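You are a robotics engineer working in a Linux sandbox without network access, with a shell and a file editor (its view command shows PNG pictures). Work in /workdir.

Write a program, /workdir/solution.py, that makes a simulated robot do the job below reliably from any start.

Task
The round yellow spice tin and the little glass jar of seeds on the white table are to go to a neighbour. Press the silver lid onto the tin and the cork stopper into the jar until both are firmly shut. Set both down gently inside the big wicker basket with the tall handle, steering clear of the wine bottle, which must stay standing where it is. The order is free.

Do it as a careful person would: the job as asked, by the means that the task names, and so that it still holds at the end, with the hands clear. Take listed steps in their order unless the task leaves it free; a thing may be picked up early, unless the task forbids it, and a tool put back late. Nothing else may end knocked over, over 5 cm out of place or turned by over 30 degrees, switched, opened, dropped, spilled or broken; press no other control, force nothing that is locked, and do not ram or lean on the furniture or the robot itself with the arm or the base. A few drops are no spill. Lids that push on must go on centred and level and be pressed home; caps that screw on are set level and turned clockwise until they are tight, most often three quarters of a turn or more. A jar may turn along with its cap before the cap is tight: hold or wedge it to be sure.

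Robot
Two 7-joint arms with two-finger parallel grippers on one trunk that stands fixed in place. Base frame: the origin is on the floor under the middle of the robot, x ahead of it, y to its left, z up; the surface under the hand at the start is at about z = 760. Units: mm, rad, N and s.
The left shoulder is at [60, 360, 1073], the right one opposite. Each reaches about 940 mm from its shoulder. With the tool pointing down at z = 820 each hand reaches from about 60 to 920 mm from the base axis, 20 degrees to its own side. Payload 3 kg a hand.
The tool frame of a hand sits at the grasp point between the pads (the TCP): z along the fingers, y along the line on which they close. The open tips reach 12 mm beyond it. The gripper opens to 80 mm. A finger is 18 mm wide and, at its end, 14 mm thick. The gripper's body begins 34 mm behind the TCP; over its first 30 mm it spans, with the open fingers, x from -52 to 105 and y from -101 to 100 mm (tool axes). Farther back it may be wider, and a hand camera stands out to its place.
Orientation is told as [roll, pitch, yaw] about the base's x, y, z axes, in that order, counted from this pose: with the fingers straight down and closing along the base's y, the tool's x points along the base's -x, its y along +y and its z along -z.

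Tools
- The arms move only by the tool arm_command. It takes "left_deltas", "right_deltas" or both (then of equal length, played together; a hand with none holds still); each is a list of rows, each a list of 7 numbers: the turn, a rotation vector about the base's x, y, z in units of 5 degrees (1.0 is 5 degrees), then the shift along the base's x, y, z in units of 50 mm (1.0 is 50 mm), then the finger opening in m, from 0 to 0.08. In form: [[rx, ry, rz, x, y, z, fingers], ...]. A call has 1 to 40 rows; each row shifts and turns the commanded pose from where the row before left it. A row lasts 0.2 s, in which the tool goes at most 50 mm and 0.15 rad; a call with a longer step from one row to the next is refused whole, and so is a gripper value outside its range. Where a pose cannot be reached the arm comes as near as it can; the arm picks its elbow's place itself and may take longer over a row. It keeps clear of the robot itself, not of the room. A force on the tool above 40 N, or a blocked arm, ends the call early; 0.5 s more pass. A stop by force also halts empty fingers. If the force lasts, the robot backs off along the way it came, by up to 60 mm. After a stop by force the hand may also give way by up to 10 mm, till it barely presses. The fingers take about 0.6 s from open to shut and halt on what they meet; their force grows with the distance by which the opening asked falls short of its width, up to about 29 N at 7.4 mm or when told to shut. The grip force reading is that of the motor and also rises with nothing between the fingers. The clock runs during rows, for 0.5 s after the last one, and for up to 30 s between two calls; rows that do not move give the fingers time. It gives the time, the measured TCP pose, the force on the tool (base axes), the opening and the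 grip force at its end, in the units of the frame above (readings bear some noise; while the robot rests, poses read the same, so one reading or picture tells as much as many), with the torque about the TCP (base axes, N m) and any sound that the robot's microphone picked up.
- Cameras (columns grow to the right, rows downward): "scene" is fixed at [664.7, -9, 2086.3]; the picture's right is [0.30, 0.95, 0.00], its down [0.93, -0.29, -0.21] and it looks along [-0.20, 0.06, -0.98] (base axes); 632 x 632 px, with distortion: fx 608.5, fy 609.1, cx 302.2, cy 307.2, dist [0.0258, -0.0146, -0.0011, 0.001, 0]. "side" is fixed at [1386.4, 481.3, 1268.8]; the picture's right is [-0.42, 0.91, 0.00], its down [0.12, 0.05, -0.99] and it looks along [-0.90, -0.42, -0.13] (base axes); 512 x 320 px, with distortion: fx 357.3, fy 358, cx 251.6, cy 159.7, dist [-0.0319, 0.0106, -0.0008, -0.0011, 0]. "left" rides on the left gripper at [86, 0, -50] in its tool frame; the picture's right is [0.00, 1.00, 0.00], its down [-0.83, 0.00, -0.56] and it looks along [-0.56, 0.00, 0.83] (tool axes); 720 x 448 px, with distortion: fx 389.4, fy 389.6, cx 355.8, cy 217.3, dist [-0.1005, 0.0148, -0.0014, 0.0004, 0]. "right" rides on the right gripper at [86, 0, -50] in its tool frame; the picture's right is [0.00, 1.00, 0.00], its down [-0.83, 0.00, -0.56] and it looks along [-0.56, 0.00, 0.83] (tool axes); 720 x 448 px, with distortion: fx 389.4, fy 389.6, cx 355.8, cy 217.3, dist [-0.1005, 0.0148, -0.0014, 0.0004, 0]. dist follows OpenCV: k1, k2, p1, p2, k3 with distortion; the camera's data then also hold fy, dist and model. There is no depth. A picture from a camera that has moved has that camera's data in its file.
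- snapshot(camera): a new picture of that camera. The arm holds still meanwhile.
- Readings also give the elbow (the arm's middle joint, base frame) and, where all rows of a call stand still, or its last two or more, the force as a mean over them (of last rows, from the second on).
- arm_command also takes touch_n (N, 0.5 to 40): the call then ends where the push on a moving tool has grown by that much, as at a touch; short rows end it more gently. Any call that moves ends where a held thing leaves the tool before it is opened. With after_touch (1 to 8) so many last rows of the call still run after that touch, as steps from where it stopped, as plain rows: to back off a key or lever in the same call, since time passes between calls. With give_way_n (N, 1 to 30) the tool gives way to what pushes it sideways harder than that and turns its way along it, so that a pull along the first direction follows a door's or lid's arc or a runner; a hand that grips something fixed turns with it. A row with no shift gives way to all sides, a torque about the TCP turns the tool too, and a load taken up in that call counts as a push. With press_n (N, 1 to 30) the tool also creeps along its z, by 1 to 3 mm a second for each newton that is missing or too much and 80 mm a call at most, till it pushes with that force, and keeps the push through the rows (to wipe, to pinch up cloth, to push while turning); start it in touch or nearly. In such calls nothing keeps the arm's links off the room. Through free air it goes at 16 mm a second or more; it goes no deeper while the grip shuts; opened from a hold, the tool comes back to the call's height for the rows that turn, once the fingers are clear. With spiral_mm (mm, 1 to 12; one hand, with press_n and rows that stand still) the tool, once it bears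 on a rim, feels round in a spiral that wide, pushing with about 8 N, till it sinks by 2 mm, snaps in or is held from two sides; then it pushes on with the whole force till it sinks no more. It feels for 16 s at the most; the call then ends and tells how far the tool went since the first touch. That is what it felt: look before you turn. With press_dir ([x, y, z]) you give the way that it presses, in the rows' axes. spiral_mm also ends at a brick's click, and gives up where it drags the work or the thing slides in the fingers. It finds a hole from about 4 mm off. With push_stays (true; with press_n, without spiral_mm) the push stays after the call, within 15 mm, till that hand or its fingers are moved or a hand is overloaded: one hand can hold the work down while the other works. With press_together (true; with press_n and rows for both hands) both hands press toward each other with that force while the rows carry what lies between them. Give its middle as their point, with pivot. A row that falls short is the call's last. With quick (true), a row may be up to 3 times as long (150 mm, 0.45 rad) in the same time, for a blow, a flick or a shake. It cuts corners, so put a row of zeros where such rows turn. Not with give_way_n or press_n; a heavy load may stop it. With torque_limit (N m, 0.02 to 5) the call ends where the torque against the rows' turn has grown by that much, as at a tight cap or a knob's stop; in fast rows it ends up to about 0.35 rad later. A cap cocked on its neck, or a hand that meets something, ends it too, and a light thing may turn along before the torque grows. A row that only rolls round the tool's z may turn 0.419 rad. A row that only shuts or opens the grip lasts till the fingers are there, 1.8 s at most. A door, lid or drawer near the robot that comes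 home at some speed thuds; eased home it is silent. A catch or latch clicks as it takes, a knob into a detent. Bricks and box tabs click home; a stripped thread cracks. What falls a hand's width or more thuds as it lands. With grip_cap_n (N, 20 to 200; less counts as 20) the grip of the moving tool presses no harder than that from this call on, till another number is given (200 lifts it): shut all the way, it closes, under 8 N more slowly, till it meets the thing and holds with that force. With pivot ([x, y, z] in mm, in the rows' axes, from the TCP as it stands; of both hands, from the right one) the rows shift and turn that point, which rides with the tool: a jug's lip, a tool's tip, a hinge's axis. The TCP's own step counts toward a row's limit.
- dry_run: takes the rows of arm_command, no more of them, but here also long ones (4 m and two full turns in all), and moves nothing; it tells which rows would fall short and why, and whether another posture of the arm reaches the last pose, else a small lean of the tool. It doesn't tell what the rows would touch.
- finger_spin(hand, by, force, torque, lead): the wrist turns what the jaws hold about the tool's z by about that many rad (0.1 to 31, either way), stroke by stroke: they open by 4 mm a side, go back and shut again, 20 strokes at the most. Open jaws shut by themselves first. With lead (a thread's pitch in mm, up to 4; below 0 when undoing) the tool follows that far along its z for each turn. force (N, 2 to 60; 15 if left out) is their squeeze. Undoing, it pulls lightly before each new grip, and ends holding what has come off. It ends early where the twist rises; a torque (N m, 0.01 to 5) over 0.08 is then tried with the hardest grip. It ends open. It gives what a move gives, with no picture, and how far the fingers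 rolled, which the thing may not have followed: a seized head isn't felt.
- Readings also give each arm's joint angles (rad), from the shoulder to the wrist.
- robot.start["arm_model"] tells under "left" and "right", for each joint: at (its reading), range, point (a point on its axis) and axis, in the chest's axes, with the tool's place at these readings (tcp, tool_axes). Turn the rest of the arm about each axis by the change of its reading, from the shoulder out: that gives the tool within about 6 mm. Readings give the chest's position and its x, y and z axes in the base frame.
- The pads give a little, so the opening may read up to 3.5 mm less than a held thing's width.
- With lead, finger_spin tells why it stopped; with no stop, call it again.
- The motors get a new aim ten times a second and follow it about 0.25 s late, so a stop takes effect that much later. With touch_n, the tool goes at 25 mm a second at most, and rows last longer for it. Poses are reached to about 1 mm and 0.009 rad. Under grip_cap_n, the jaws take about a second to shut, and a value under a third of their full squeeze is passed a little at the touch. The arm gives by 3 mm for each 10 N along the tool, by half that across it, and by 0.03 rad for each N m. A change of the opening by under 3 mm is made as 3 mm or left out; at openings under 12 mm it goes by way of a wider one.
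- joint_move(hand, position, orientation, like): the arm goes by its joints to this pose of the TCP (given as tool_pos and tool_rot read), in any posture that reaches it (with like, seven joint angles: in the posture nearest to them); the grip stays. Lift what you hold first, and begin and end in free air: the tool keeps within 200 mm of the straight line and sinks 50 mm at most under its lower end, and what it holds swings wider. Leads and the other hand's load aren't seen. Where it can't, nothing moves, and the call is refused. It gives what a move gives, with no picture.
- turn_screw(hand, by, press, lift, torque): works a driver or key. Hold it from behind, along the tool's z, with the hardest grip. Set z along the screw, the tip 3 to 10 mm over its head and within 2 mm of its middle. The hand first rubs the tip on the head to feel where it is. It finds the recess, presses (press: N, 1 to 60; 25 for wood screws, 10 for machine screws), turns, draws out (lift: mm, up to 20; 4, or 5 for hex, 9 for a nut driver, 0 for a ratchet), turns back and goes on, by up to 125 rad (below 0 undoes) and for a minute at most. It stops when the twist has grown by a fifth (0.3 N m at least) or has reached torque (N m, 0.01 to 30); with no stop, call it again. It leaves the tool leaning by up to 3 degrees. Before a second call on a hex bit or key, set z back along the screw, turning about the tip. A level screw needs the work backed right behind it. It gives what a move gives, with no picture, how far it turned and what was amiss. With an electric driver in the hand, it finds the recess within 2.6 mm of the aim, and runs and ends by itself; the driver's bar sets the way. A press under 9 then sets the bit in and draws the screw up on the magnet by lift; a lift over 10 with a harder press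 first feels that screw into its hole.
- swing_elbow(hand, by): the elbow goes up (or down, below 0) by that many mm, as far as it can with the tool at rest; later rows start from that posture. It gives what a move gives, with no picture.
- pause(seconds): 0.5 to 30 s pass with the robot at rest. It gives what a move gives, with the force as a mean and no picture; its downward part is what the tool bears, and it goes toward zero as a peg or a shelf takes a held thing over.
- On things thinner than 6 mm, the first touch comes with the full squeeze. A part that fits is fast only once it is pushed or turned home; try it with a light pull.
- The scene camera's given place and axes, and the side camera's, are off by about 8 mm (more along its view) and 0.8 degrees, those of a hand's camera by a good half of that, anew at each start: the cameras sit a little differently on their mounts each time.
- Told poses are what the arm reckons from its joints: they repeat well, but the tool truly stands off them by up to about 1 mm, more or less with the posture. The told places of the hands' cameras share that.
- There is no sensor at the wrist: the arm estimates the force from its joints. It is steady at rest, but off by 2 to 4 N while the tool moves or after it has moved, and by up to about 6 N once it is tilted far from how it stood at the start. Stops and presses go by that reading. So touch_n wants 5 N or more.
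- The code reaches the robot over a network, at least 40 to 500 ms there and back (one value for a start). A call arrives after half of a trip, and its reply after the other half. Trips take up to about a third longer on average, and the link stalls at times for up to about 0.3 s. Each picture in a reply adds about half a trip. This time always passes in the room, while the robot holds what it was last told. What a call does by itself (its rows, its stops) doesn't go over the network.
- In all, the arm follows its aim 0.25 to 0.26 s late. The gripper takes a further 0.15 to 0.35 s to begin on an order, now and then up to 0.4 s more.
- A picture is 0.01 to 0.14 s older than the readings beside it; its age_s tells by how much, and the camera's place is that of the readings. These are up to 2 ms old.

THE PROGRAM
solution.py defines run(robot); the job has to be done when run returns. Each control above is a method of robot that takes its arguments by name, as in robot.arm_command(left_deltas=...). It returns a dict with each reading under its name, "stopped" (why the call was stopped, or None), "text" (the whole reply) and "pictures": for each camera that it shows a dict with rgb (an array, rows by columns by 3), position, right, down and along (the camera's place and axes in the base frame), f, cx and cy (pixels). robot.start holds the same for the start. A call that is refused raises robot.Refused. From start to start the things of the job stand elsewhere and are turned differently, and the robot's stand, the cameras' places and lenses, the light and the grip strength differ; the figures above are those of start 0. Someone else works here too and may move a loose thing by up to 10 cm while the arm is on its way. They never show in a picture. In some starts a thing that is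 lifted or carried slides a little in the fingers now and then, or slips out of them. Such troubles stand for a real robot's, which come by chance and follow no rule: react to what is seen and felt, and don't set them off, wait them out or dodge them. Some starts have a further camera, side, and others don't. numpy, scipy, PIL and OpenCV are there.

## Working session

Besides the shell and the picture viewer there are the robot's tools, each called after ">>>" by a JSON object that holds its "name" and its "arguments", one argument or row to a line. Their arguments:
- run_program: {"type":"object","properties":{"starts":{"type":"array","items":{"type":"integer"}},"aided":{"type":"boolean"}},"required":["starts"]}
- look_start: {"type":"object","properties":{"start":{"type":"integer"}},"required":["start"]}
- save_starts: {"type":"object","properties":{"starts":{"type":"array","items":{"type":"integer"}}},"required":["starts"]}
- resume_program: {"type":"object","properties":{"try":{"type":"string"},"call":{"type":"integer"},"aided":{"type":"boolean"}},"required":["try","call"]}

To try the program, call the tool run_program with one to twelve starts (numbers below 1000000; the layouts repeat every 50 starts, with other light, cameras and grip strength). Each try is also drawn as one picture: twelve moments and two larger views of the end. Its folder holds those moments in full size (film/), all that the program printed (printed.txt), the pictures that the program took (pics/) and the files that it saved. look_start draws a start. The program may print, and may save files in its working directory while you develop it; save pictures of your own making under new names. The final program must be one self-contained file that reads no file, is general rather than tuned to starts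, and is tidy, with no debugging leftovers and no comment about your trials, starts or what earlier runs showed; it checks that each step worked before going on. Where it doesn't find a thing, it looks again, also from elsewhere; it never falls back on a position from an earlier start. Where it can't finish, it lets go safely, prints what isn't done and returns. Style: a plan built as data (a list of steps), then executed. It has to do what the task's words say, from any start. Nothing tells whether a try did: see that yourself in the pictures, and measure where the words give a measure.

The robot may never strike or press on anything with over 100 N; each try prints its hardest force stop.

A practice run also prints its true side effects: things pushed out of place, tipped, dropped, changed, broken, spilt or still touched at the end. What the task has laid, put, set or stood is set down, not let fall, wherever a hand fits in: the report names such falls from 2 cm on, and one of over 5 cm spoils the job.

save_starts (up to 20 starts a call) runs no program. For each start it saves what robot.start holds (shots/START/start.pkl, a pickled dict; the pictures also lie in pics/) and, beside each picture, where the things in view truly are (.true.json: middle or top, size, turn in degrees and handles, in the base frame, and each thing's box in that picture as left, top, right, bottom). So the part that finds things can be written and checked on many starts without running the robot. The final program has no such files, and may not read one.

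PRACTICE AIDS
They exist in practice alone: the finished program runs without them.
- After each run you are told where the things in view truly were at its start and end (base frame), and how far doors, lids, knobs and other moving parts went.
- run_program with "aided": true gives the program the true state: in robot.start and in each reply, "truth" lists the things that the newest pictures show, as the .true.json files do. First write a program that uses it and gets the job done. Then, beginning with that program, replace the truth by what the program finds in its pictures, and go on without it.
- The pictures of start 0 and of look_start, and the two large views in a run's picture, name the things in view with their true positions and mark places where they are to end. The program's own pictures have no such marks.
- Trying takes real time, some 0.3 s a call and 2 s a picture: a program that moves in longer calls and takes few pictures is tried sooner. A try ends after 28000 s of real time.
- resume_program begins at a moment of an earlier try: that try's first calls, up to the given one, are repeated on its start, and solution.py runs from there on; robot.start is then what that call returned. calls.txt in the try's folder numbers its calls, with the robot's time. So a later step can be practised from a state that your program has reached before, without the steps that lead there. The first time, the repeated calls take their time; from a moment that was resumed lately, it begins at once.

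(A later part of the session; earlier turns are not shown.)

```bash
cd /workdir && cat src/40_view.py src/50_eyes.py
```

```text
# ---------------------------------------------------------------- finding shapes in a picture

@dataclass
class Match:
    """A shape fitted to the edges in a picture."""
    foot: np.ndarray
    frame: np.ndarray
    middle: np.ndarray  # of the outline
    pixel: np.ndarray  # where that lies in the picture
    support: float  # the share of the visible outline that lies on an edge
    visible: float  # the share of the outline that is in view
    on_white: float  # the share of it that has the table's white beside it
    size: float  # how large it looks, as a share of how large it should at its height
    score: float = 0.0


def doubled(normals):
    """Directions with their angles doubled, so that opposite ones agree."""
    return np.c_[normals[:, 0] ** 2 - normals[:, 1] ** 2, 2 * normals[:, 0] * normals[:, 1]]


class View:
    """One picture and where it was taken from."""

    def __init__(self, picture, camera, mount):
        self.picture, self.camera, self.mount = picture, camera, mount
        self.told_axes = np.array([picture[name] for name in ("right", "down", "along")], float)
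        self.remount()
        rgb = np.log(cv2.GaussianBlur(picture["rgb"].astype(np.float32), (0, 0), 0.7) + 16)
        tones = rgb @ np.float32([[1 / 3, 1, 0], [1 / 3, -1, 1], [1 / 3, 0, -1]])
        self.open = np.zeros(rgb.shape[:2], np.uint8)
        self.open[3:-3, 3:-3] = 1
        pixels = self.project(grid(np.arange(380, 860, 6), np.arange(-430, 330, 6), TABLE))
        table = self.sample(tones, pixels[self.shows(pixels)])
        pale = table[(np.abs(table[:, 1] - 0.04) < 0.14) & (np.abs(table[:, 2] - 0.02) < 0.12) & (table[:, 0] > 4.5)]
        self.set_tones(tones - (np.median(pale, 0) if len(pale) > 50 else np.float32([5.3, 0.04, 0.02])), 0.02)

    def set_tones(self, tones, faint):
        dx, dy = (cv2.Sobel(tones, -1, *way, scale=1 / 8) for way in ((1, 0), (0, 1)))
        xx, yy, xy = (dx * dx).sum(2), (dy * dy).sum(2), (dx * dy).sum(2)
        self.grain = np.dstack([xx - yy, 2 * xy]) / (xx + yy + faint ** 2)[..., None]  # edge directions, doubled
        self.tones, self.blurred = tones, {}

    def wicker(self):
        """The same view, showing only how much each pixel is coloured like wicker."""
        _, red, yellow = np.moveaxis(self.tones, 2, 0)
        share = np.clip(np.minimum(yellow - 0.75 * red - 0.04, red - 0.04) / 0.12, 0, 1)
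        share = cv2.morphologyEx(cv2.medianBlur(share, 3), cv2.MORPH_CLOSE, np.ones((7, 7)))
        view = copy.copy(self)
        view.set_tones(np.dstack([cv2.GaussianBlur(share, (0, 0), 1.2) ** 2] * 3), 0.1)
        return view

    def remount(self):
        """Apply the camera's error of place and turn, which is given in its own axes."""
        self.position = self.picture["position"] + self.mount[:3] @ self.told_axes
        self.axes = turn(self.mount[3:]).T @ self.told_axes

    def project(self, points):
        seen = (points - self.position) @ self.axes.T
        depth = np.maximum(seen[..., 2], 1.0)
        x, y = np.clip(seen[..., 0] / depth, -1.6, 1.6), np.clip(seen[..., 1] / depth, -1.6, 1.6)
        k1, k2, p1, p2, k3 = self.picture.get("dist", np.zeros(5))
        r = x * x + y * y
        gain = 1 + r * (k1 + r * (k2 + r * k3))
        x, y = x * gain + 2 * p1 * x * y + p2 * (r + 2 * x * x), y * gain + p1 * (r + 2 * y * y) + 2 * p2 * x * y
        return np.stack([self.picture["cx"] + self.picture["f"] * x,
                         self.picture["cy"] + self.picture.get("fy", self.picture["f"]) * y], -1)

    def depth(self, points):
        return (points - self.position) @ self.axes[2]

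    def scale(self, point):
        """Pixels to the mm at a point."""
        return self.picture["f"] / max(self.depth(point), 40.0)

    @staticmethod
    def sample(image, pixels):
        flat = pixels.reshape(-1, 2).astype(np.float32)
        padded = np.resize(flat, (len(flat) // 1000 + 1, 1000, 2))
        values = cv2.remap(image, padded, None, cv2.INTER_LINEAR).reshape(-1, *image.shape[2:])
        return values[:len(flat)].reshape(pixels.shape[:-1] + image.shape[2:])

    def shows(self, pixels):
        return self.sample(self.open, pixels) > 0

    def is_white(self, pixels):
        """Whether the pixels show the table, in light or shade."""
        lightness, red, yellow = np.moveaxis(self.sample(self.tones, pixels), -1, 0)
        return (lightness > -0.9) & (np.maximum(np.abs(red), np.abs(yellow)) < 0.05 - 0.22 * np.minimum(lightness, -0.3))

    def hide(self, points, margin=1):
        """Leave out the part of the picture that a convex body covers."""
        ahead = points[self.depth(points) > 10]
        if len(ahead):
            hull = cv2.convexHull(self.project(ahead).round().astype(np.int32))
            cv2.polylines(cv2.fillConvexPoly(self.open, hull, 0), [hull], True, 0, 2 * margin)
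            self.blurred = {}

    def outline(self, shape, foot, frame, count):
        """Points along the silhouette of a shape and their outward normals in the picture."""
        clouds = [foot + part @ frame.T for part in shape]
        flats = [self.project(cloud).astype(np.float32) for cloud in clouds]
        hulls = [cv2.convexHull(flat, returnPoints=False)[:, 0] for flat in flats]
        step = sum(cv2.arcLength(flat[hull], True) for flat, hull in zip(flats, hulls)) / count + 1e-6
        front = np.argmin([np.linalg.norm(cloud.mean(0) - self.position) for cloud in clouds])
        points, normals = [], []
        for i, (cloud, flat, hull) in enumerate(zip(clouds, flats, hulls)):
            sides = flat[np.roll(hull, -1)] - flat[hull]
            ends = np.r_[0, np.cumsum(np.linalg.norm(sides, axis=1) + 1e-6)]
            share, side = np.modf(np.interp(np.arange(0, ends[-1], step), ends, np.arange(len(ends))))
            side = side.astype(int) % len(hull)
            on = cloud[hull[side]] + share[:, None] * (cloud[np.roll(hull, -1)[side]] - cloud[hull[side]])
            free = [i == front or cv2.pointPolygonTest(flats[front][hulls[front]], tuple(pixel), False) < 0
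                    for pixel in self.project(on)]
            points.append(on[free])
            normals.append(unit(sides[side][free] @ [[0, -1], [1, 0]] + 1e-9))
        return np.vstack(points), np.vstack(normals)

    def share_shown(self, shape, foot, frame):
        if self.depth(foot + np.vstack(shape) @ frame.T).min() < 20:
            return 0.0
        return self.shows(self.project(self.outline(shape, foot, frame, 44)[0])).mean()

    def scan(self, shape, foot, frame, reach, step):
        """How well the silhouette lies on edges at each place of a square grid round foot: places, scores."""
        points, normals = self.outline(shape, foot, frame, 44)
        ticks = np.arange(-np.ceil(reach / step), np.ceil(reach / step) + 1) * step
        shifts = grid(ticks, ticks)
        blur = max(round(0.45 * step * self.scale(foot)), 1)
        if blur not in self.blurred:
            self.blurred[blur] = cv2.GaussianBlur(self.grain, (0, 0), blur) * self.open[..., None] * np.float32(blur ** 0.5)
        grain = self.sample(self.blurred[blur], self.project(points + shifts[:, :, None]))
        return foot + shifts, (grain * doubled(normals)).sum(3).mean(2)

    def peaks(self, shape, middle, frame, reach, step):
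        """The places within reach of a point, at its height, where the silhouette lies on edges: (score, place)."""
        tiles = int(np.ceil(reach / (20 * step)))
        ticks, corners = (2 * np.arange(tiles) + 1 - tiles) * reach / tiles, np.array([-1, 0, 1]) * reach / tiles
        found = []
        for foot in middle + grid(ticks, ticks).reshape(-1, 3):
            probes = foot + np.vstack([grid(corners, corners).reshape(-1, 3), shape[0][::8] @ frame.T])
            if self.shows(self.project(probes)).any() and self.depth(probes).min() > 20:
                places, scores = self.scan(shape, foot, frame, reach / tiles, step)
                tops = (scores == ndimage.maximum_filter(scores, 7)) & (scores > 0.08)
                found += zip(scores[tops], places[tops])
        return sorted(found, key=lambda peak: -peak[0])

    def fit(self, shape, foot, frame, reach, turns=(0, 0, 0)):
        """Draw a shape onto the edges within reach of it, with that spread of its turns; it keeps its height."""
        start, start_frame, scale = foot, frame, self.scale(foot)
        motion, freedom = np.zeros(6), np.r_[[min(20 / scale, 20)] * 3, turns]
        for span in np.maximum(reach * scale * np.array([1, 1, 0.7, 0.5, 0.35, 0.25, 0.25]), [3, 3, 2.5, 2.5, 2, 2, 2]):
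            points, normals = self.outline(shape, foot, frame, 120)
            pixels = self.project(points)
            offsets, strength = self.edges(pixels, normals, span)
            nudges = [*np.eye(3)[:, None], *(np.cross(axis, points - foot) / 100 for axis in np.eye(3))]
            jac = np.stack([((self.project(points + n) - pixels) * normals).sum(1) for n in nudges], 1)
            jac *= [1, 1, 1, 100, 100, 100] * freedom
            step = np.zeros(6)
            for trust in span * np.array([1, 0.6, 0.4, 0.3]) + 0.3:
                weight = strength / (1 + ((offsets - jac @ step) / trust) ** 2) ** 2 / 8
                step = np.linalg.solve((jac.T * weight) @ jac + np.eye(6), (jac.T * weight) @ offsets - motion)
            motion += step
            foot, frame = start + (motion * freedom)[:3], turn((motion * freedom)[3:]) @ start_frame
        points, normals = self.outline(shape, foot, frame, 120)
        pixels = self.project(points)
        shown, strength = self.shows(pixels), self.edges(pixels, normals, 1.5 + 0.3 * scale)[1]
        white = self.is_white(pixels + (2 + 3 * scale) * normals)
        count, ray = max(shown.sum(), 1), points.mean(0) - self.position
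        size = 1 + (start[2] - foot[2]) / min(ray[2], -1.0)
        return Match(foot + (size - 1) * ray, frame, self.position + size * ray, pixels.mean(0), strength.sum() / count,
                     shown.mean(), (white & shown).sum() / count, size)

    def edges(self, pixels, normals, span):
        """The offset along each normal to the clearest edge that runs across it, and how clear that is (0 to 1)."""
        ticks = np.arange(-np.ceil(2 * span) - 1, np.ceil(2 * span) + 2) / 2
        lines = pixels[:, None] + ticks[:, None] * normals[:, None]
        tangents = normals[:, None, ::-1] * [1, -1]
        tones = np.mean([self.sample(self.tones, lines + k * tangents) for k in (-1.5, 0, 1.5)], 0)
        slope = np.pad(np.linalg.norm(tones[:, 2:] - tones[:, :-2], axis=2), ((0, 0), (1, 1)), mode="edge")
        peak = (slope[:, 1:-1] > slope[:, :-2]) & (slope[:, 1:-1] > slope[:, 2:])
        best = (peak * np.sqrt(slope[:, 1:-1]) * (1 - 0.5 * (ticks[1:-1] / ticks[-1]) ** 2)).argmax(1) + 1
        before, top, after = (slope[np.arange(len(pixels)), best + k] for k in (-1, 0, 1))
        offsets = ticks[best] + np.clip(0.25 * (after - before) / (2 * top - before - after + 1e-9), -0.5, 0.5)
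        found = pixels + offsets[:, None] * normals
        clear = np.clip((self.sample(self.grain, found) * doubled(normals)).sum(1) * 1.5, 0, 1)
        return offsets, clear * peak.any(1) * self.shows(found) * self.shows(pixels)

    def tones_of(self, shape, foot, frame):
        """The median tone of each part of a shape; None where too little of it shows."""
        clouds = [foot + part @ frame.T for part in shape]
        front = min(clouds, key=lambda cloud: np.linalg.norm(cloud.mean(0) - self.position))
        cover, tones = cv2.convexHull(self.project(front).astype(np.float32)), []
        for cloud in clouds:
            middle = cloud.mean(0)
            pixels = self.project(np.vstack([middle + (cloud[::5] - middle) * share for share in (0.3, 0.55, 0.8)]))
            free = self.shows(pixels) & [cloud is front or cv2.pointPolygonTest(cover, tuple(p), True) < -2 for p in pixels]
            tones.append(np.median(self.sample(self.tones, pixels[free]), 0) if free.mean() > 0.2 else None)
        return tones


# ---------------------------------------------------------------- keeping track of things

class Eyes:
    """Keeps the world up to date from the cameras; a Kalman filter also learns how each sits on its mount."""

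    CAMERAS = ("scene", "left", "right")
    MOUNT_SPREAD = [10, 10, 16, 0.011, 0.011, 0.011] + 2 * [3.5, 3.5, 8, 0.006, 0.006, 0.009]
    TABLE_MIDDLE, TABLE_REACH = (650.0, 0.0), 600.0

    def __init__(self, robot, world, arms):
        self.robot, self.world, self.arms = robot, world, arms
        self.mounts = np.zeros((3, 6))
        self.doubt = np.diag(np.r_[self.MOUNT_SPREAD, np.full(2 * len(THINGS), 100)] ** 2)
        self.weight = dict.fromkeys(THINGS, 0.0)  # of the looks that have gone into each thing's frame
        self.known = set()  # things that a hand's camera has recognised

    def look(self, camera, wanted=()):
        """Take a picture, update the world from it and return what it shows: thing -> match."""
        world, view, seen = self.world, self.view(camera), {}
        missing = {thing for thing in wanted if thing not in world.foot}
        for arm in self.arms:
            if arm.load and arm.side == camera:
                seen.update(self.look_at_load(view, arm))
        for thing in sorted(world.foot, key=lambda thing: np.linalg.norm(world.middle(thing) - view.position)):
            stance = world.foot[thing], world.frame[thing]
            shown = view.share_shown(world.shape(thing), *stance)
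            if shown > 0.3 and thing not in world.tumbled:
                reach = min(8 + 3 * np.sqrt(np.trace(self.expect(view, thing, world.middle(thing))[1])), 40)
                for match in self.matches(view, thing, [stance], reach, expected=thing in self.known)[:1]:
                    seen[thing] = self.record(view, thing, match)
            if thing not in seen and (thing in wanted or shown > 0.75 and thing in PIECES):
                missing.add(thing)
            elif thing not in world.tumbled:
                self.hide(view, thing)
        for group in ([BASKET], [BOTTLE], PIECES):
            seen.update(self.search(view, [thing for thing in group if thing in missing]))
        if camera != "scene":
            self.known.update(thing for thing, match in seen.items() if match.score > 0.6)
        return seen

    def view(self, camera):
        """A new picture, with the robot left out."""
        picture = self.robot.snapshot(camera=camera)["pictures"][camera]
        view = View(picture, camera, self.mounts[self.CAMERAS.index(camera)])
        for arm in self.arms:
            for cloud in arm.finger_blocks() if arm.side == camera else arm.bulk():
                view.hide(cloud)
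        return view

    def hide(self, view, thing):
        """Leave a thing out of the picture; the basket stays, since pieces are seen against it."""
        for part in self.world.shape(thing) if thing is not BASKET else ():
            view.hide(self.world.foot[thing] + part @ self.world.frame[thing].T, 3)

    def look_at_load(self, view, arm):
        """See how the piece in the fingers sits, and leave it out of the picture."""
        foot, frame = arm.load_place()
        matches = self.matches(view, arm.load, [(foot, frame)], 7, expected=True)
        for part in self.world.shape(arm.load):
            view.hide((matches[0].foot if matches else foot) + part @ frame.T, 4)
        return {arm.load: match for match in matches[:1]}

    def bare_table(self):
        """Points on the table round which the scene camera sees nothing but its white."""
        view, spots = self.view("scene"), grid(np.arange(400, 830, 35), np.arange(-480, 420, 35), TABLE).reshape(-1, 3)
        pixels = view.project(spots[:, None] + lathe((35, 0), (70, 0)))
        return spots[(view.shows(pixels) & view.is_white(pixels)).mean(1) > 0.97]

    # -- matching

    def matches(self, view, thing, stances, reach, count=2, expected=False):
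        """The likely matches for a thing within reach of the stances (foot, frame), the best first."""
        shape, step = self.world.shape(thing), {BASKET: 12.0, BOTTLE: 6.0}.get(thing, 3.0)
        view = view.wicker() if thing is BASKET else view
        peaks = [(*peak, frame) for foot, frame in stances for peak in view.peaks(shape, foot, frame, reach, step)[:count]]
        matches = []
        for _, foot, frame in sorted(peaks, key=lambda peak: -peak[0])[:count + len(stances)]:
            turning = thing is BASKET or abs(frame[2, 2]) < 0.9
            matches.append(view.fit(shape, foot, frame, 1.2 * step, (0, 0, 0.15 * turning)))
            matches[-1].score = self.rate(view, thing, matches[-1], expected)
        return sorted((match for match in matches if match.score > 0.45), key=lambda match: -match.score)

    def rate(self, view, thing, match, expected):
        """How much a match looks like the thing, from 0 to 1; where it is expected, its outline is nearly enough."""
        world, shape = self.world, self.world.shape(thing)
        tones = view.tones_of(shape, match.foot, match.frame)
        score = match.support * min(match.visible / (0.35 if expected else 0.6), 1) ** 2 / (1 + ((match.size - 1) / 0.12) ** 4)
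        if thing is BASKET:
            return score * (tones[0] is not None and tones[0][0] > 0.4)
        odd = [0.0 if tone is None else np.sum(((tone - np.clip(tone, part.least_tone, part.most_tone)) / [0.2, 0.06, 0.08]) ** 2)
               for part, tone in zip(world.parts(thing), tones)]
        if thing in world.shut:
            odd[0] = min(odd[0], 0.4)  # the side of a pot may show only its label
        if expected:
            return score / (1 + 0.1 * sum(odd))
        on_floor = (match.foot + np.vstack(shape) @ match.frame.T)[:, 2].min() > TABLE + BASKET_FLOOR / 2
        if on_floor != world.in_basket(match.foot, 0 if on_floor else 15):
            return 0.0
        return score / (1 + sum(odd)) * (0.9 if on_floor else 0.4 + 0.6 * min(match.on_white / 0.7, 1))

    def stances(self, thing, xy):
        """The ways (foot, frame) in which a thing may be resting at a place."""
        world, frames, floors = self.world, [self.world.frame[thing]], [0.0]
        if thing is BASKET:
            frames = [turn(UP * yaw) for yaw in np.arange(12) * np.pi / 12]
        elif thing in world.tumbled:
            ends_differ = thing in CAP_OF  # a cap on its edge keeps the way it was thought to face
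            yaws = heading(frames[0][:, 2]) + np.arange(-3, 9 if ends_differ else 3) * np.pi / 6
            frames = [np.eye(3), *(turn(UP * yaw) @ turn([0, np.pi / 2, 0]) for yaw in yaws)]
            frames += [FINGERS_DOWN] * ends_differ
        if thing in PIECES and world.in_basket(spot(xy, 0), 90 if thing in world.tumbled else 0):
            floors.append(BASKET_FLOOR)
        return [(world.rest(thing, xy, frame, floor), frame) for frame in frames for floor in floors]

    def search(self, view, things):
        """Look widely for things that are not where they were, giving each place to the one it suits best."""
        world, options = self.world, []
        for thing in things:
            if thing in world.foot and (thing in self.known or thing not in PIECES):
                xy, reach, count = world.middle(thing), 180 if thing in world.tumbled else 120, 3
            else:
                xy, reach, count = self.TABLE_MIDDLE, self.TABLE_REACH, 10
            options.append([None, *self.matches(view, thing, self.stances(thing, xy), reach, count)[:3]])

        def worth(choice):
            taken = [match for match in choice if match]
            clash = any(np.linalg.norm((a.middle - b.middle)[:2]) < 28 for a, b in itertools.combinations(taken, 2))
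            return -1 if clash else sum(match.score for match in taken)

        found = {thing: match for thing, match in zip(things, max(itertools.product(*options), key=worth)) if match}
        for thing, match in found.items():
            world.foot.pop(thing, None)
            self.record(view, thing, match)
            self.hide(view, thing)
        return found

    # -- filtering

    @staticmethod
    def slot(thing):
        return slice(18 + 2 * THINGS.index(thing), 20 + 2 * THINGS.index(thing))

    def loosen(self, thing, spread):
        """Take it that a thing is only within that spread of where it is thought to be."""
        slot, self.weight[thing] = self.slot(thing), 0.0
        self.doubt[slot, :] = self.doubt[:, slot] = 0
        self.doubt[slot, slot] = np.eye(2) * spread ** 2

    def expect(self, view, thing, point, sureness=1.0):
        """How the place seen for a thing depends on the unknowns, and its covariance."""
        ray, first = point - view.position, 6 * self.CAMERAS.index(view.camera)
        flatten = np.c_[np.eye(2), -ray[:2] / min(ray[2], -1.0)]
        link = np.zeros((2, len(self.doubt)))
        link[:, first:first + 6] = -flatten @ np.r_[view.axes, np.cross(view.axes, ray)].T
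        link[:, self.slot(thing)] = np.eye(2)
        noise = np.hypot(0.6 + thing.height / 200, 0.4 / view.scale(point)) / sureness
        return link, link @ self.doubt @ link.T + noise ** 2 * flatten @ flatten.T

    def record(self, view, thing, match):
        """Work a match into the places of all things and the cameras' mounts."""
        world, sureness = self.world, min(match.support * match.visible + 0.1, 1) ** 3
        surprise = (match.foot - world.foot.get(thing, match.foot))[:2]
        link, spread = self.expect(view, thing, match.middle, sureness)
        if thing not in world.foot or surprise @ np.linalg.solve(spread, surprise) > 25:
            self.loosen(thing, 100)
            world.foot[thing], surprise = match.foot, np.zeros(2)
            link, spread = self.expect(view, thing, match.middle, sureness)
        self.weight[thing] += sureness ** 2
        swing = Rotation.from_matrix(match.frame @ world.frame[thing].T).as_rotvec()
        world.frame[thing] = turn(swing * sureness ** 2 / self.weight[thing]) @ world.frame[thing]
        gain = self.doubt @ link.T @ np.linalg.inv(spread)
        change = gain @ surprise
        self.doubt -= gain @ spread @ gain.T
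        self.mounts += change[:18].reshape(3, 6)
        for other in world.foot:
            world.foot[other] = world.foot[other] + np.r_[change[self.slot(other)], 0]
        view.remount()
        return match
```

```bash
cd /workdir && cat src/60_job.py; cat src/harness.py
```

```text
# ---------------------------------------------------------------- the job

class Job:
    """The steps of the job; each begins with empty hands and can be tried again."""

    TILTS = (0.0, 0.25, -0.25, 0.45)
    STROKE = (-0.55, 1.0)  # the tilts between which a hand can roll a piece over without touching the table
    LOOKOUTS = {"right": ((560, -300, -0.9), (640, -60, 0.0), (520, -80, -1.8)), "left": ((560, 300, 0.9), (640, 60, 0.0))}

    def __init__(self, robot):
        self.world = World()
        self.arms = self.right, self.left = Arm(robot, "right", self.world), Arm(robot, "left", self.world)
        self.eyes = Eyes(robot, self.world, self.arms)
        self.chance = np.random.default_rng(0)
        self.bare_spots = np.zeros((0, 3))
        self.stowed = set()  # pots that have been set down in the basket
        self.failed_presses = dict.fromkeys(CAP_OF, 0)

    # -- the steps

    def survey(self):
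        """Find everything, and let the hand's camera see it from several sides."""
        self.withdraw()
        self.eyes.look("scene", THINGS)
        self.bare_spots = self.eyes.bare_table()
        for thing in (BASKET, BOTTLE, *PIECES):
            self.search(thing)
        middle = np.mean([self.world.middle(piece) for piece in PIECES], 0)
        for _ in self.vantages(self.right, lambda: middle, (430, 330, 270)):
            self.eyes.look("right", set(PIECES) - self.eyes.known)
        for piece in set(PIECES) - self.eyes.known:
            self.locate(piece)
        for _ in self.vantages(self.right, lambda: spot(self.world.foot[BASKET], BASKET.height), (520,)):
            self.eyes.look("right")

    def shut(self, pot):
        """Press a pot's cap onto it, centred and level, till it snaps home."""
        world, arm, cap = self.world, self.right, CAP_OF[pot]
        if pot in world.shut:
            return
        for piece in (pot, cap):
            self.make_ready(piece)
        tilt = self.capping_tilt(pot)
        self.pick(arm, cap, tilt)
        seat = self.hover(arm, pot, lambda: self.capping_tails(arm, pot, tilt))[-1]
        arm.retreat = [raised(seat, 50)]
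        arm.move(raised(seat, 9), 12)
        if self.has_slid(arm) or np.linalg.norm(world.foot[pot][:2] - arm.load_place()[0][:2]) > 4:
            raise Trouble(f"the {cap.name} is no longer over the {pot.name}")
        seat[:2] = arm.pose[:2] + world.foot[pot][:2] - arm.load_place()[0][:2]
        arm.move(raised(seat, 6))
        arm.feel_down(raised(seat, -8))
        snapped = arm.press_till_snap()
        self.eyes.loosen(pot, 3)
        if not snapped:
            self.failed_presses[pot] += 1
            raise Trouble(f"the {cap.name} did not snap home")
        arm.load = None
        world.shut.add(pot)
        arm.fingers(2 * pot.radius + APPROACH)
        arm.back_out()
        if pot not in self.eyes.look(arm.side, [pot]):
            self.locate(pot)

    def stow(self, pot):
        """Set a shut pot down on the basket's floor."""
        world = self.world
        if pot in world.tumbled or pot not in world.foot:
            self.locate(pot)
        if pot in self.stowed and world.upright(pot) and world.in_basket(world.foot[pot]):
            return
        self.make_ready(pot)
        self.eyes.look("scene", [BASKET])
        berth = self.plan_berth(pot)
        arm, tilt = berth.arm, berth.way[0, 4]
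        if not self.within_reach(pot, berth):
            self.bring(pot, arm, tilt)
        self.pick(arm, pot, tilt, wrist=berth.joints[6])
        self.line_up(berth)
        self.put(arm, berth.way, BASKET_FLOOR)
        self.stowed.add(pot)
        if pot not in self.eyes.look(arm.side):
            world.tumbled.add(pot)
            raise Trouble(f"the {pot.name} is not seen standing where it was set down")
        arm.back_out()

    def confirm(self, pot):
        """See that a pot still stands shut in the basket, and put it there if it does not."""
        self.withdraw()
        if pot in self.stowed and pot not in self.eyes.look("scene"):
            self.locate(pot)
        self.stow(pot)

    def withdraw(self):
        for arm in sorted(self.arms, key=lambda arm: arm.pose[2]):
            arm.park()

    def empty_hands(self):
        """Back out of whatever a failed step has left, and set down what is still held."""
        for arm in self.arms:
            arm.back_out()
            if arm.load:
                self.set_down(arm, arm.load_tilt)

    # -- looking

    def search(self, thing):
        """Look for a thing whose place is not known: from above, then from high over the table with either hand."""
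        if thing not in self.world.foot:
            self.withdraw()
            self.eyes.look("scene", [thing])
        for arm in self.arms:
            for x, y, yaw in self.LOOKOUTS[arm.side]:
                if thing not in self.world.foot:
                    self.make_way(arm)
                    arm.swing_to(np.array([x, y, SAFE_HEIGHT, yaw, 0.45]))
                    self.eyes.look(arm.side, [thing])
        if thing not in self.world.foot:
            raise Trouble(f"the {thing.name} is nowhere to be seen")

    def vantages(self, arm, target, distances):
        """Bring the hand's camera to each distance from a target in turn, each time from another side."""
        used = []
        self.make_way(arm)
        for distance in distances:
            poses = np.array([[0, 0, 0, yaw, tilt] for yaw in YAWS for tilt in (0.0, 0.3)
                              if all(abs(wrap(yaw - other)) > 1.1 for other in used[-2:])])
            sights = axes_of(poses) @ CAMERA_ALONG * distance
            poses[:, :3] = target() - sights - axes_of(poses) @ CAMERA_PLACE
            clear = self.world.distance(target() - sights * np.linspace(0.1, 1, 30)[:, None, None], PIECES).min(0) > 20
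            try:
                arm.go(poses[clear if clear.any() else ~clear, None], least_room=30)
            except NoWay:
                continue
            used.append(arm.pose[3])
            yield

    def locate(self, piece):
        """Look at a piece from several sides till two looks agree on where and how it rests."""
        world = self.world
        for _ in range(3):
            self.search(piece)
            arm = max(self.arms, key=lambda arm: (bool(arm.load), (arm is self.left) == (world.foot[piece][1] > 200)))
            last = np.inf
            for _ in self.vantages(arm, lambda: world.middle(piece), (350, 300, 350, 420)):
                if piece in self.eyes.look(arm.side, [piece]):
                    now = np.r_[world.middle(piece), 20 * world.frame[piece][:, 2]]
                    if np.linalg.norm(now - last) < 9:
                        world.tumbled.discard(piece)
                        return
                    last = now
            if piece in world.tumbled:
                del world.foot[piece]
            world.tumbled.add(piece)
        raise Trouble(f"the {piece.name} cannot be made out")

    def hover(self, arm, piece, tails, wrist=None):
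        """Go to the head of one of the tails over a piece, following the piece if a look shows it elsewhere."""
        world = self.world
        self.make_way(arm)
        for _ in range(5):
            before = world.foot[piece]
            tail = arm.go(tails(), [piece], wrist=wrist)
            if piece not in self.eyes.look(arm.side, [piece]):
                self.locate(piece)
                raise Trouble(f"the {piece.name} was not where it had been")
            if np.linalg.norm(world.foot[piece] - before) < 6:
                return tail + np.r_[world.foot[piece] - before, 0, 0]
        raise Trouble(f"the {piece.name} does not stay in its place")

    def has_slid(self, arm):
        """Whether the hand's camera sees the load sit otherwise than when it was taken."""
        match = self.eyes.look(arm.side).get(arm.load)
        return arm.load_pixel is not None and (match is None or np.linalg.norm(match.pixel - arm.load_pixel) > 5)

    # -- taking and setting down

    def make_way(self, arm):
        (self.left if arm is self.right else self.right).park()

    def grips(self, piece, tilt):
        """The poses in which a hand with that tilt can take a piece as it rests."""
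        world = self.world
        middle, axis = world.middle(piece), world.frame[piece][:, 2]
        floor = BASKET_FLOOR if world.in_basket(middle) else 0.0
        point, yaws = spot(middle, floor + (POT_GRIP if piece in CAP_OF else CAP_GRIP + 3 * abs(tilt))), YAWS
        if world.lying(piece):
            point = spot(middle + axis * (9 if piece in CAP_OF else 0), floor + max(piece.radius, 18))
            yaws = heading(-axis) + np.array([0] if tilt == self.STROKE[0] else [0, np.pi])
        return np.array([[*point, yaw, tilt] for yaw in yaws])

    def handiest(self, piece):
        """The arm and tilt with which a piece is most easily taken."""
        costs = {(arm, tilt): arm.unease(self.grips(piece, tilt), piece).min() + 10 * abs(tilt) + 3 * (arm is self.left)
                 for arm in self.arms for tilt in self.TILTS}
        return min(costs, key=costs.get)

    def pick(self, arm, piece, tilt, wrist=None):
        """Take a piece from the table and lift it."""
        world = self.world
        arm.fingers(2 * piece.radius + APPROACH)
        tail = self.hover(arm, piece, lambda: [[raised(grip, 85), grip] for grip in self.grips(piece, tilt)], wrist)
        arm.retreat, before = tail[:1], world.foot[piece]
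        arm.move(raised(tail[1], 44 if piece in world.shut else 26))
        if piece not in self.eyes.look(arm.side, [piece]) or np.linalg.norm(world.foot[piece] - before) > 5:
            raise Trouble(f"the {piece.name} has moved")
        self.grip(arm, piece, tail[1] + np.r_[world.foot[piece] - before, 0, 0])

    def grip(self, arm, piece, pose):
        """Lower the open fingers round a piece, shut them, check the hold and back out with it."""
        world = self.world
        arm.move(pose, 5, touch_n=10.0)
        arm.fingers(0.0)
        self.eyes.loosen(piece, 4)
        self.stowed.discard(piece)
        if abs(arm.width - 2 * piece.radius + 1) > 4:
            arm.fingers(2 * piece.radius + APPROACH)
            world.tumbled.add(piece)
            raise Trouble(f"the fingers did not close on the {piece.name}")
        arm.load, arm.load_tilt = piece, pose[4]
        arm.load_foot, arm.load_frame = arm.in_tool(world.foot.pop(piece)) * [1, 0, 1], arm.axes.T @ world.frame[piece]
        match = self.eyes.look(arm.side).get(piece)
        arm.load_pixel = match and match.pixel
        if match and piece not in CAP_OF:
            arm.load_foot = (arm.load_foot + arm.in_tool(match.foot)) / 2 * [1, 0, 1]
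        arm.move(raised(arm.pose, 20), 8)
        arm.back_out()

    def put(self, arm, tail, floor=0.0):
        """Lower the load along a tail of poses till it is borne, let go, and rise off it."""
        world, piece = self.world, arm.load
        arm.retreat = tail[-2::-1]
        slope = (tail[-2] - tail[-1]) / (tail[-2, 2] - tail[-1, 2])
        arm.move([*tail[1:-1], tail[-1] + (SAG + 8) * slope])
        arm.feel_down(tail[-1] - 14 * slope)
        if arm.pose[2] > tail[-1, 2] + 9 and arm.load_pixel is not None and not self.has_slid(arm):
            raise Trouble(f"the hand met something before the {piece.name} was down")
        foot, frame = arm.load_place()
        arm.load = None
        arm.fingers(2 * piece.radius + RELEASE)
        world.frame[piece] = np.eye(3) if frame[2, 2] > 0.98 else frame
        world.foot[piece] = world.rest(piece, foot + frame[:, 2] * world.height(piece) / 2, world.frame[piece], floor)
        if frame[2, 2] <= 0.98:
            world.tumbled.add(piece)
        arm.move(tail[-2], 15)

    def set_down(self, arm, tilt, next_cost=lambda poses: 0.0):
        """Put the load on a bare spot of the table that suits the hand and whatever is to be done next."""
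        world, piece = self.world, arm.load
        spots = self.bare_spots[(world.distance(self.bare_spots + 30 * UP) > 70) & ~world.in_basket(self.bare_spots, 60)]
        load = arm.load_foot + np.vstack(world.shape(piece)) @ arm.load_frame.T
        height = max(-(load @ axes_of([0, 0, 0, 0, tilt]).T)[:, 2].min(), 15)
        poses = np.array([[*spot(xy, height), yaw, tilt] for xy in spots for yaw in YAWS]).reshape(-1, 5)
        if not len(poses):
            raise Trouble("there is no bare spot on the table")
        cost = arm.unease(poses, piece) + next_cost(poses) + np.linalg.norm(poses[:, :2] - arm.pose[:2], axis=1) / 150
        self.put(arm, arm.go([[raised(pose, 80), pose] for pose in poses[np.argsort(cost)[:12]]]))

    def bring(self, piece, to, tilt):
        """Move a piece to where the given arm can take it with that tilt."""
        arm, own_tilt = self.handiest(piece)
        self.pick(arm, piece, own_tilt)
        self.set_down(arm, own_tilt,
                      lambda poses: to.unease(tilted(poses, tilt), piece).reshape(-1, len(YAWS)).min(1).repeat(len(YAWS)))

    # -- putting right what has fallen

    def make_ready(self, piece):
        """See to it that a piece stands upright on the table."""
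        world = self.world
        for _ in range(6):
            if piece in world.tumbled or piece not in world.foot:
                self.locate(piece)
            if world.in_basket(world.middle(piece)):
                self.fetch(piece)
            elif world.upright(piece):
                return
            else:
                self.roll_over(piece)
        raise Trouble(f"the {piece.name} will not stand")

    def roll_over(self, piece):
        """Give a piece a quarter turn toward upright, or first lay it where that can be done."""
        begin, end = self.STROKE
        arm, tilt = self.handiest(piece)
        if np.isfinite(arm.unease(self.grips(piece, begin), piece).min()):
            last_of_cap = piece not in CAP_OF and self.world.lying(piece)
            self.pick(arm, piece, begin)
            tilt = 0.5 if last_of_cap else end  # a cap is leant over and settles flat by itself
        else:
            self.pick(arm, piece, tilt)
        self.set_down(arm, tilt, lambda poses: self.stroke_cost(arm, poses))

    def stroke_cost(self, arm, poses):
        """How awkward the next quarter turn would be with the load set down at each pose."""
        axes = axes_of(poses) @ arm.load_frame[:, 2]
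        if axes[0, 2] > 0.7:
            return 0.0
        yaws = heading(-axes.T) if axes[0, 2] > -0.7 else poses[:, 3]
        return np.minimum(arm.unease(tilted(np.c_[poses[:, :3], yaws], self.STROKE[0]), arm.load), 50)

    def fetch(self, piece):
        """Take a piece that has fallen into the basket out again and put it on the table."""
        world = self.world
        berth = max((BerthSearch(arm, piece, grips=self.grips(piece, 0.0)).best(self.chance) for arm in self.arms),
                    key=lambda berth: berth.room)
        if berth.room < Arm.LEAST_ROOM:
            raise Trouble(f"the {piece.name} has fallen where no hand fits in")
        arm, before = berth.arm, world.foot[piece]
        self.make_way(arm)
        arm.fingers(2 * piece.radius + RELEASE)
        self.line_up(berth, piece)
        arm.retreat = berth.way[-2::-1]
        arm.move(berth.way[1:-1])
        if piece not in self.eyes.look(arm.side, [piece]) or np.linalg.norm(world.foot[piece] - before) > 8:
            raise Trouble(f"the {piece.name} has moved")
        self.grip(arm, piece, berth.way[-1] + np.r_[world.foot[piece] - before, 0, 0])
        self.set_down(arm, arm.load_tilt, lambda poses: self.stroke_cost(arm, poses))

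    # -- shutting

    def capping_tilt(self, pot):
        """The tilt with which the right hand can both take the cap and press it on, moving them closer if need be."""
        world, arm, cap = self.world, self.right, CAP_OF[pot]
        if self.failed_presses[pot] >= 2:  # a cap looks the same either way up
            self.failed_presses[pot] = 0
            world.frame[cap] = FINGERS_DOWN
            world.foot[cap] = world.rest(cap, world.foot[cap], FINGERS_DOWN)
            self.make_ready(cap)
        for _ in range(3):
            costs = {piece: np.array([arm.unease(raised(self.grips(piece, tilt), rise), piece).min() for tilt in self.TILTS])
                     for piece, rise in ((cap, 0), (pot, pot.height + CAP_GRIP - POT_GRIP))}
            total = costs[cap] + costs[pot] + 10 * np.abs(self.TILTS)
            if np.isfinite(total.min()):
                return self.TILTS[total.argmin()]
            self.bring(max(costs, key=lambda piece: costs[piece][0]), arm, 0.0)
        raise Trouble(f"the {pot.name} and its {cap.name} cannot be reached")

    def capping_tails(self, arm, pot, tilt):
        """For each yaw: a pose from which the pot shows under the held cap, and the one that seats the cap."""
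        seats = np.array([[0, 0, 0, yaw, tilt] for yaw in YAWS])
        seats[:, :3] = self.world.foot[pot] + UP * pot.height - axes_of(seats) @ arm.load_foot
        return [[raised(seat, 50), seat] for seat in seats]

    # -- stowing

    def within_reach(self, pot, berth):
        """Whether a pot can be taken, where it stands, with the arm and the tilt that a berth asks for."""
        return np.isfinite(berth.arm.unease(self.grips(pot, berth.way[0, 4]), pot).min())

    def plan_berth(self, pot):
        """A berth that leaves room, also for the pot that is to follow, and needs no handing over if possible."""
        world, place, options = self.world, self.world.foot[pot], []
        later = [other for other in world.shut - self.stowed if other is not pot]
        for arm, inward in itertools.product(self.arms, (0.07, 0.15) if later else (0.0, 0.02)):
            berth = BerthSearch(arm, pot, inward).best(self.chance)
            world.foot[pot] = berth.way[-1, :3] - UP * POT_GRIP
            rooms = [berth.room] + [BerthSearch(arm, other).best(self.chance).room for other in later]
            world.foot[pot] = place
            options.append((min(*rooms, 18) - (0 if self.within_reach(pot, berth) else 4), berth))
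            if options[-1][0] >= 16:
                break
        return max(options, key=lambda option: option[0])[1]

    def line_up(self, berth, piece=None):
        """Go to the head of a way into the basket and make sure that it is still good."""
        arm = berth.arm
        arm.go([berth.way[:1]], wrist=berth.joints[6])
        arm.take_posture(berth.joints)
        self.eyes.look("scene", [BASKET])
        if not (self.world.in_basket(berth.way[-1, :3]) and arm.can_follow(berth.way, [piece])):
            raise Trouble("the way into the basket is not clear")


# ---------------------------------------------------------------- the plan

@dataclass(frozen=True)
class Step:
    aim: str
    action: object
    pot: Thing = None
    tries: int = 10


PLAN = [
    Step("find the things on the table", Job.survey, tries=3),
    Step("press the lid onto the tin", Job.shut, TIN),
    Step("press the cork into the jar", Job.shut, JAR),
    Step("set the tin down in the basket", Job.stow, TIN),
    Step("set the jar down in the basket", Job.stow, JAR),
    Step("see that the tin stands shut in the basket", Job.confirm, TIN, 4),
    Step("see that the jar stands shut in the basket", Job.confirm, JAR, 4),
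    Step("take the hands clear", Job.withdraw, tries=4),
]


def attempt(robot, job, step):
    """Try a step till it works, each time with empty hands, and tell whether it did."""
    for _ in range(step.tries):
        try:
            job.empty_hands()
            step.action(job, *filter(None, [step.pot]))
            return True
        except (Trouble, robot.Refused) as trouble:
            print(f"{step.aim}: {trouble}")
    return False


def run(robot):
    job, undone = Job(robot), []
    for step in PLAN:
        blocked = step.pot and any(earlier.pot in (None, step.pot) for earlier in undone)
        if blocked or not attempt(robot, job, step):
            undone.append(step)
    print("Not done: " + "; ".join(step.aim for step in undone) if undone else "Both are shut and stand in the basket.")


# ================================================================ development harness
import builtins, time, traceback, functools, pickle
TRACE=open('trace.txt','w'); NAMES={'saffron tin':TIN,'tomato seed jar':JAR,'tin lid':LID,'cork stopper':CORK,'market basket':BASKET,'wine bottle':BOTTLE}
np.set_printoptions(precision=1,suppress=True,linewidth=200)
TRUTH={}; STATE=dict(t=0,depth=0,snaps=0)
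def log(*a): builtins.print('  '*STATE['depth'],*a,file=TRACE,flush=True)
def print(*a): log('!!',*a); builtins.print('t%.0f'%STATE['t'],str(a[0])[:150])
def take(r):
    STATE['t']=r.get('time_s',STATE['t'])
    for t in r.get('truth',()):
        if t['name'] in NAMES:
            p=NAMES[t['name']]
            if p in (BASKET,BOTTLE) and p in TRUTH and np.abs(np.subtract(t['centre'],TRUTH[p]['centre'])).max()>1: print('SHIFTED %s %s %s'%(p.name,TRUTH[p]['centre'],t['centre']))
            TRUTH[p]=t
_note=Arm.note
def note(a,r):
    _note(a,r); take(r); rel=''
    if a.load in TRUTH: t=TRUTH[a.load]; rel='load %s %s tilt %s'%(a.load.name,a.in_tool(np.array(t['centre'])),t['tilt'])
    log('t%.1f'%r['time_s'],a.side[0],np.round(a.pose,2).tolist(),'F',r[a.side+'_contact_force'],'w',a.width,a.squeeze,rel,r.get('heard') or '',(r.get('stopped') or '')[:90])
Arm.note=note
_look=Eyes.look
def look(e,cam,wanted=()):
    t0=time.process_time(); seen=_look(e,cam,wanted); s=''
    for p,m in seen.items():
        s+=' %s %.2f'%(p.name,m.score)
        if p in TRUTH:
            foot,fr=(e.world.foot[p],e.world.frame[p]) if p in e.world.foot else (m.foot,m.frame)
            s+=str(foot+fr[:,2]*(180 if p is BASKET else p.height/2)-TRUTH[p]['centre']).replace('[ ','[')
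            if p is BASKET: s+='%.1f'%np.degrees(wrap(2*(heading(fr[:,0])-np.radians(TRUTH[p]['yaw'])))/2)
            elif fr[2,2]<.9 or TRUTH[p]['tilt']>10: s+='AX%s/%s'%(fr[:,2],TRUTH[p]['tilt'])
    log('LOOK',STATE['snaps'],cam,'want',[w.name for w in wanted],s,'cpu %.1f'%(time.process_time()-t0)); return seen
Eyes.look=look
def traced(name,f):
    @functools.wraps(f)
    def g(s,*a,**k):
        log('>',name,*[getattr(x,'name',getattr(x,'side',round(x,2) if isinstance(x,float) else '')) for x in a]); STATE['depth']+=1
        try: out=f(s,*a,**k)
        finally: STATE['depth']-=1
        if isinstance(out,Berth): log('BERTH',out.arm.side,round(out.room,1),np.round(out.way[[0,-1]],2).tolist())
        elif name in('has_slid','capping_tilt'): log('=',out)
        return out
    return g
for n in 'survey shut stow confirm locate has_slid pick put set_down bring roll_over fetch capping_tilt plan_berth line_up'.split(): setattr(Job,n,traced(n,getattr(Job,n)))
PLAN=[Step(s.aim,getattr(Job,s.action.__name__),s.pot,s.tries) for s in PLAN]
_press=Arm.press_till_snap
def press(a):
    p=TIN if a.load is LID else JAR
    if p in TRUTH and a.load in TRUTH: log('PRESS offset',np.subtract(TRUTH[a.load]['centre'],TRUTH[p]['centre']))
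    return _press(a)
Arm.press_till_snap=press
_cf=Arm.can_follow
def can_follow(a,way,skip):
    w=way+[0,0,0,a.pose[3]+wrap(way[0,3]-a.pose[3])-way[0,3],0]; rooms,strain,q=a.trace(a.joints[None],w[None],a.balls(),skip)
    log('FOLLOW',rooms,strain.round(2).tolist(),'now',a.joints.round(2).tolist(),'end',q[0].round(2).tolist()); return _cf(a,way,skip)
Arm.can_follow=can_follow
_fd=Arm.feel_down
def feel_down(a,lowest): _fd(a,lowest); log('JOINTS',a.joints.round(2).tolist())
Arm.feel_down=feel_down
class Spy:
    def dry_run(s,**k):
        r=s._r.dry_run(**k)
        if 'fall short' in r['text']: log('DRY',r['text'][:260].replace('\n',' '))
        return r
    def joint_move(s,**k): log('JM',np.round(k['like'],2).tolist()); return s._r.joint_move(**k)
    def __init__(s,r): s._r=r
    def __getattr__(s,n): return getattr(s._r,n)
    def snapshot(s,camera): r=s._r.snapshot(camera=camera); take(r); STATE['snaps']+=1; return r
_run=run
def run(robot):
    try: _run(Spy(robot))
    except Exception: builtins.print(traceback.format_exc()[-500:])
```

```bash
cd /workdir && grep -n -i "snap" runs/019_start23/trace.txt | cut -c1-300; echo; grep -n "LOOK\|^ *>\|!!" runs/019_start23/trace.txt | cut -c1-230 | head -70; cat runs/019_start23/printed.txt; cat ed.py; cat lk.py; cat ff.sh
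```

```text
46:   t61.4 r [455.3, -49.5, 820.2, 1.05, -0.0] F [-5.6, -2.4, 18.6] w 48.8 42.1 load lid [ 0.6  0.  10.2] tilt 0 snap 
75:   t92.0 r [686.1, -311.7, 820.1, 1.39, -0.0] F [-6.2, 0.2, 17.2] w 30.2 41.8 load cork [0.3 0.1 8.1] tilt 0 snap 

3: > survey
8:   LOOK 1 scene want ['tin', 'jar', 'lid', 'cork', 'bottle', 'basket']  basket 0.94[-1.8 14.5 -0. ]-0.3 bottle 0.75[-0.4 16.2  0. ] tin 0.95[-0.8 17.4  0. ] lid 0.96 cork 1.00 cpu 3.6
9:   LOOK 3 scene want ['jar']  bottle 0.75[-0.5 16.1  0. ] basket 0.90[-1.9 14.4 -0. ]0.1 tin 0.94[-0.8 17.4  0. ] cork 1.00 lid 0.97 cpu 0.7
12:   LOOK 4 right want ['jar']  lid 0.89 cork 1.00 tin 0.75[3.3 4.7 0. ] jar 0.92[1.2 4.4 0.5] cpu 0.5
14:   LOOK 5 right want []  tin 0.85[3.5 3.3 0. ] lid 0.89[3. 2. 0.] cork 1.00[2.4 3.8 0.5] jar 0.95[2.6 3.8 0.5] cpu 0.2
16:   LOOK 6 right want []  lid 0.91[0.6 1.  0. ] cork 1.00[-0.1  1.2  0.5] tin 1.00[1.5 0.5 0. ] jar 1.00[-0.3  1.3  0.5] cpu 0.1
18:   LOOK 7 right want []  cork 1.00[0.6 1.3 0.5] lid 0.97[1.3 1.2 0. ] tin 0.87[1.9 0.9 0. ] cpu 0.1
20:   LOOK 8 right want []  bottle 0.73[1.3 0.7 0. ] basket 0.81[2.  -0.9 -0. ]0.3 cpu 0.1
21: > shut tin
22:   > capping_tilt tin
24:   > pick right lid 0.0
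27:     LOOK 9 right want ['lid']  lid 0.94[1.1 1.1 0. ] cork 1.00[0.7 1.  0.5] tin 1.00[1.4 1.3 0. ] cpu 0.1
29:     LOOK 10 right want ['lid']  lid 0.85[1.  1.2 0. ] cork 1.00[0.7 1.  0.5] cpu 0.1
32:     LOOK 11 right want []  lid 0.97[1.2 0.8 0. ] cork 0.98[0.7 1.  0.5] cpu 0.1
36:   LOOK 12 right want ['tin']  lid 1.00[0.5 1.2 0.1] tin 0.99[1.2 1.2 0. ] cpu 0.1
38:   > has_slid right
39:     LOOK 13 right want []  lid 0.97[1.3  0.9 -0.4] tin 0.99[1.2 1.2 0. ] cpu 0.1
49:   LOOK 14 right want ['tin']  tin 0.99[1.3 0.5 0. ] cpu 0.1
50: > shut jar
51:   > capping_tilt jar
53:   > pick right cork 0.0
56:     LOOK 15 right want ['cork']  cork 1.00[0.7 1.1 0.5] tin 0.87[1.2 0.7 0. ] cpu 0.1
58:     LOOK 16 right want ['cork']  cork 1.00[0.7 1.1 0.5] cpu 0.1
61:     LOOK 17 right want []  cork 0.98[0.3  0.9 -0.5] cpu 0.1
65:   LOOK 18 right want ['jar']  cork 1.00[1.  0.9 0.2] jar 0.99[0.7 0.9 0.5] tin 0.85[1.2 0.7 0. ] cpu 0.1
67:   > has_slid right
68:     LOOK 19 right want []  cork 0.98[1.1 0.5 0.1] jar 0.98[0.7 0.9 0.5] cpu 0.1
78:   LOOK 20 right want ['jar']  jar 0.98[0.4 0.9 0.5] tin 1.00[1.2 0.7 0. ] cpu 0.1
79: > stow tin
80:   LOOK 21 scene want ['basket']  bottle 0.70[1.4 0.2 0. ] basket 0.90[2.3 -1.  -0. ]0.3 tin 0.95[1.1 0.8 0. ] jar 0.66[3.7 25.1  0.5] cpu 0.2
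81:   > plan_berth tin
83:   > pick left tin -0.38
89:     LOOK 22 left want ['tin']  tin 0.95[1.2 0.9 0. ] cpu 0.2
91:     LOOK 23 left want ['tin']  tin 0.89[1.2 0.9 0. ] cpu 0.2
94:     LOOK 24 left want []  tin 0.88[1.1  1.8 -0. ] cpu 0.1
97:   > line_up 
101:     LOOK 25 scene want ['basket']  bottle 0.75[1.3 0.1 0. ] basket 0.89[2.3 -1.  -0. ]0.2 jar 0.91[-0.5  3.5  0.5] cpu 0.2
103:   > put left  13.0
110:   LOOK 26 left want []  tin 0.82[-0.1  0.6  0. ] cpu 0.1
112: > stow jar
113:   LOOK 27 scene want ['basket']  bottle 0.75[1.4 0.3 0. ] basket 0.92[2.1 -0.5 -0. ]0.2 tin 0.97[0.8 -0.2  0. ] jar 0.90[-0.2  3.5  0.5] cpu 0.2
114:   > plan_berth jar
116:   > pick right jar 0.1
122:     LOOK 28 right want ['jar']  jar 0.99[0.1 1.6 0.5] cpu 0.1
124:     LOOK 29 right want ['jar']  jar 0.95[0.1 1.3 0.5] cpu 0.1
127:     LOOK 30 right want []  jar 0.89[0.6  0.4 -0.5] cpu 0.1
130:   > line_up 
136:     LOOK 31 scene want ['basket']  bottle 0.74[1.8 -0.   0. ] basket 0.88[2.5  0.1 -0. ]0.2 tin 0.97[1.5 -0.1  0. ] cpu 0.2
138:   > put right  13.0
145:   LOOK 32 right want []  tin 0.94[1.4 -0.1  0. ] jar 0.89[0.3 0.5 0.5] cpu 0.1
147: > confirm tin
151:   LOOK 33 scene want []  bottle 0.77[1.4 0.2 0. ] basket 0.94[1.5  0.3 -0. ]0.2 tin 0.97[0.6 0.2 0. ] jar 0.84[1.2 0.4 0.5] cpu 0.2
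152:   > stow tin
153: > confirm jar
154:   LOOK 34 scene want []  bottle 0.76[1.4 0.1 0. ] basket 0.91[1.6  0.3 -0. ]0.2 tin 0.96[0.6 0.2 0. ] jar 0.83[1.2 0.5 0.5] cpu 0.1
155:   > stow jar
156: !! Both are shut and stand in the basket.
t224 Both are shut and stand in the basket.
def sub(f,a,b):
    s=open('src/'+f).read(); assert s.count(a)==1,(f,a,s.count(a)); open('src/'+f,'w').write(s.replace(a,b))
def between(f,a,b,new):
    s=open('src/'+f).read(); i=s.index(a); j=s.index(b,i) if b else len(s); open('src/'+f,'w').write(s[:i]+new+s[j:])
# lk.py out cols run:look ... -> montage of the n-th pictures taken
import sys,glob,cv2,numpy as np
def file(spec):
    r,n=spec.split(':'); return sorted(f for f in glob.glob(f'runs/{r}/pics/*.png') if '/000_' not in f)[int(n)-1]
if __name__=='__main__':
    cols=int(sys.argv[2]); ims=[]
    for s in sys.argv[3:]:
        im=cv2.imread(file(s)); k=min(640/im.shape[1],400/im.shape[0]); im=cv2.resize(im,None,fx=k,fy=k,interpolation=cv2.INTER_AREA); c=np.zeros((400,640,3),np.uint8); c[:im.shape[0],:im.shape[1]]=im
        cv2.putText(c,s,(5,15),0,.5,(0,255,255),1); ims.append(c)
    while len(ims)%cols: ims.append(ims[0]*0)
    cv2.imwrite(sys.argv[1],np.vstack([np.hstack(ims[i:i+cols]) for i in range(0,len(ims),cols)]))
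#!/bin/bash
# ff.sh first last [seed slip shove]
export OMP_NUM_THREADS=1 OPENBLAS_NUM_THREADS=1; a=$1; b=$2; shift 2
python fake.py "range($a,$b+1,2)" "$@" > /tmp/a.txt 2>&1 & python fake.py "range($a+1,$b+1,2)" "$@" > /tmp/b.txt 2>&1; wait; cat /tmp/a.txt /tmp/b.txt | cut -c1-420
```

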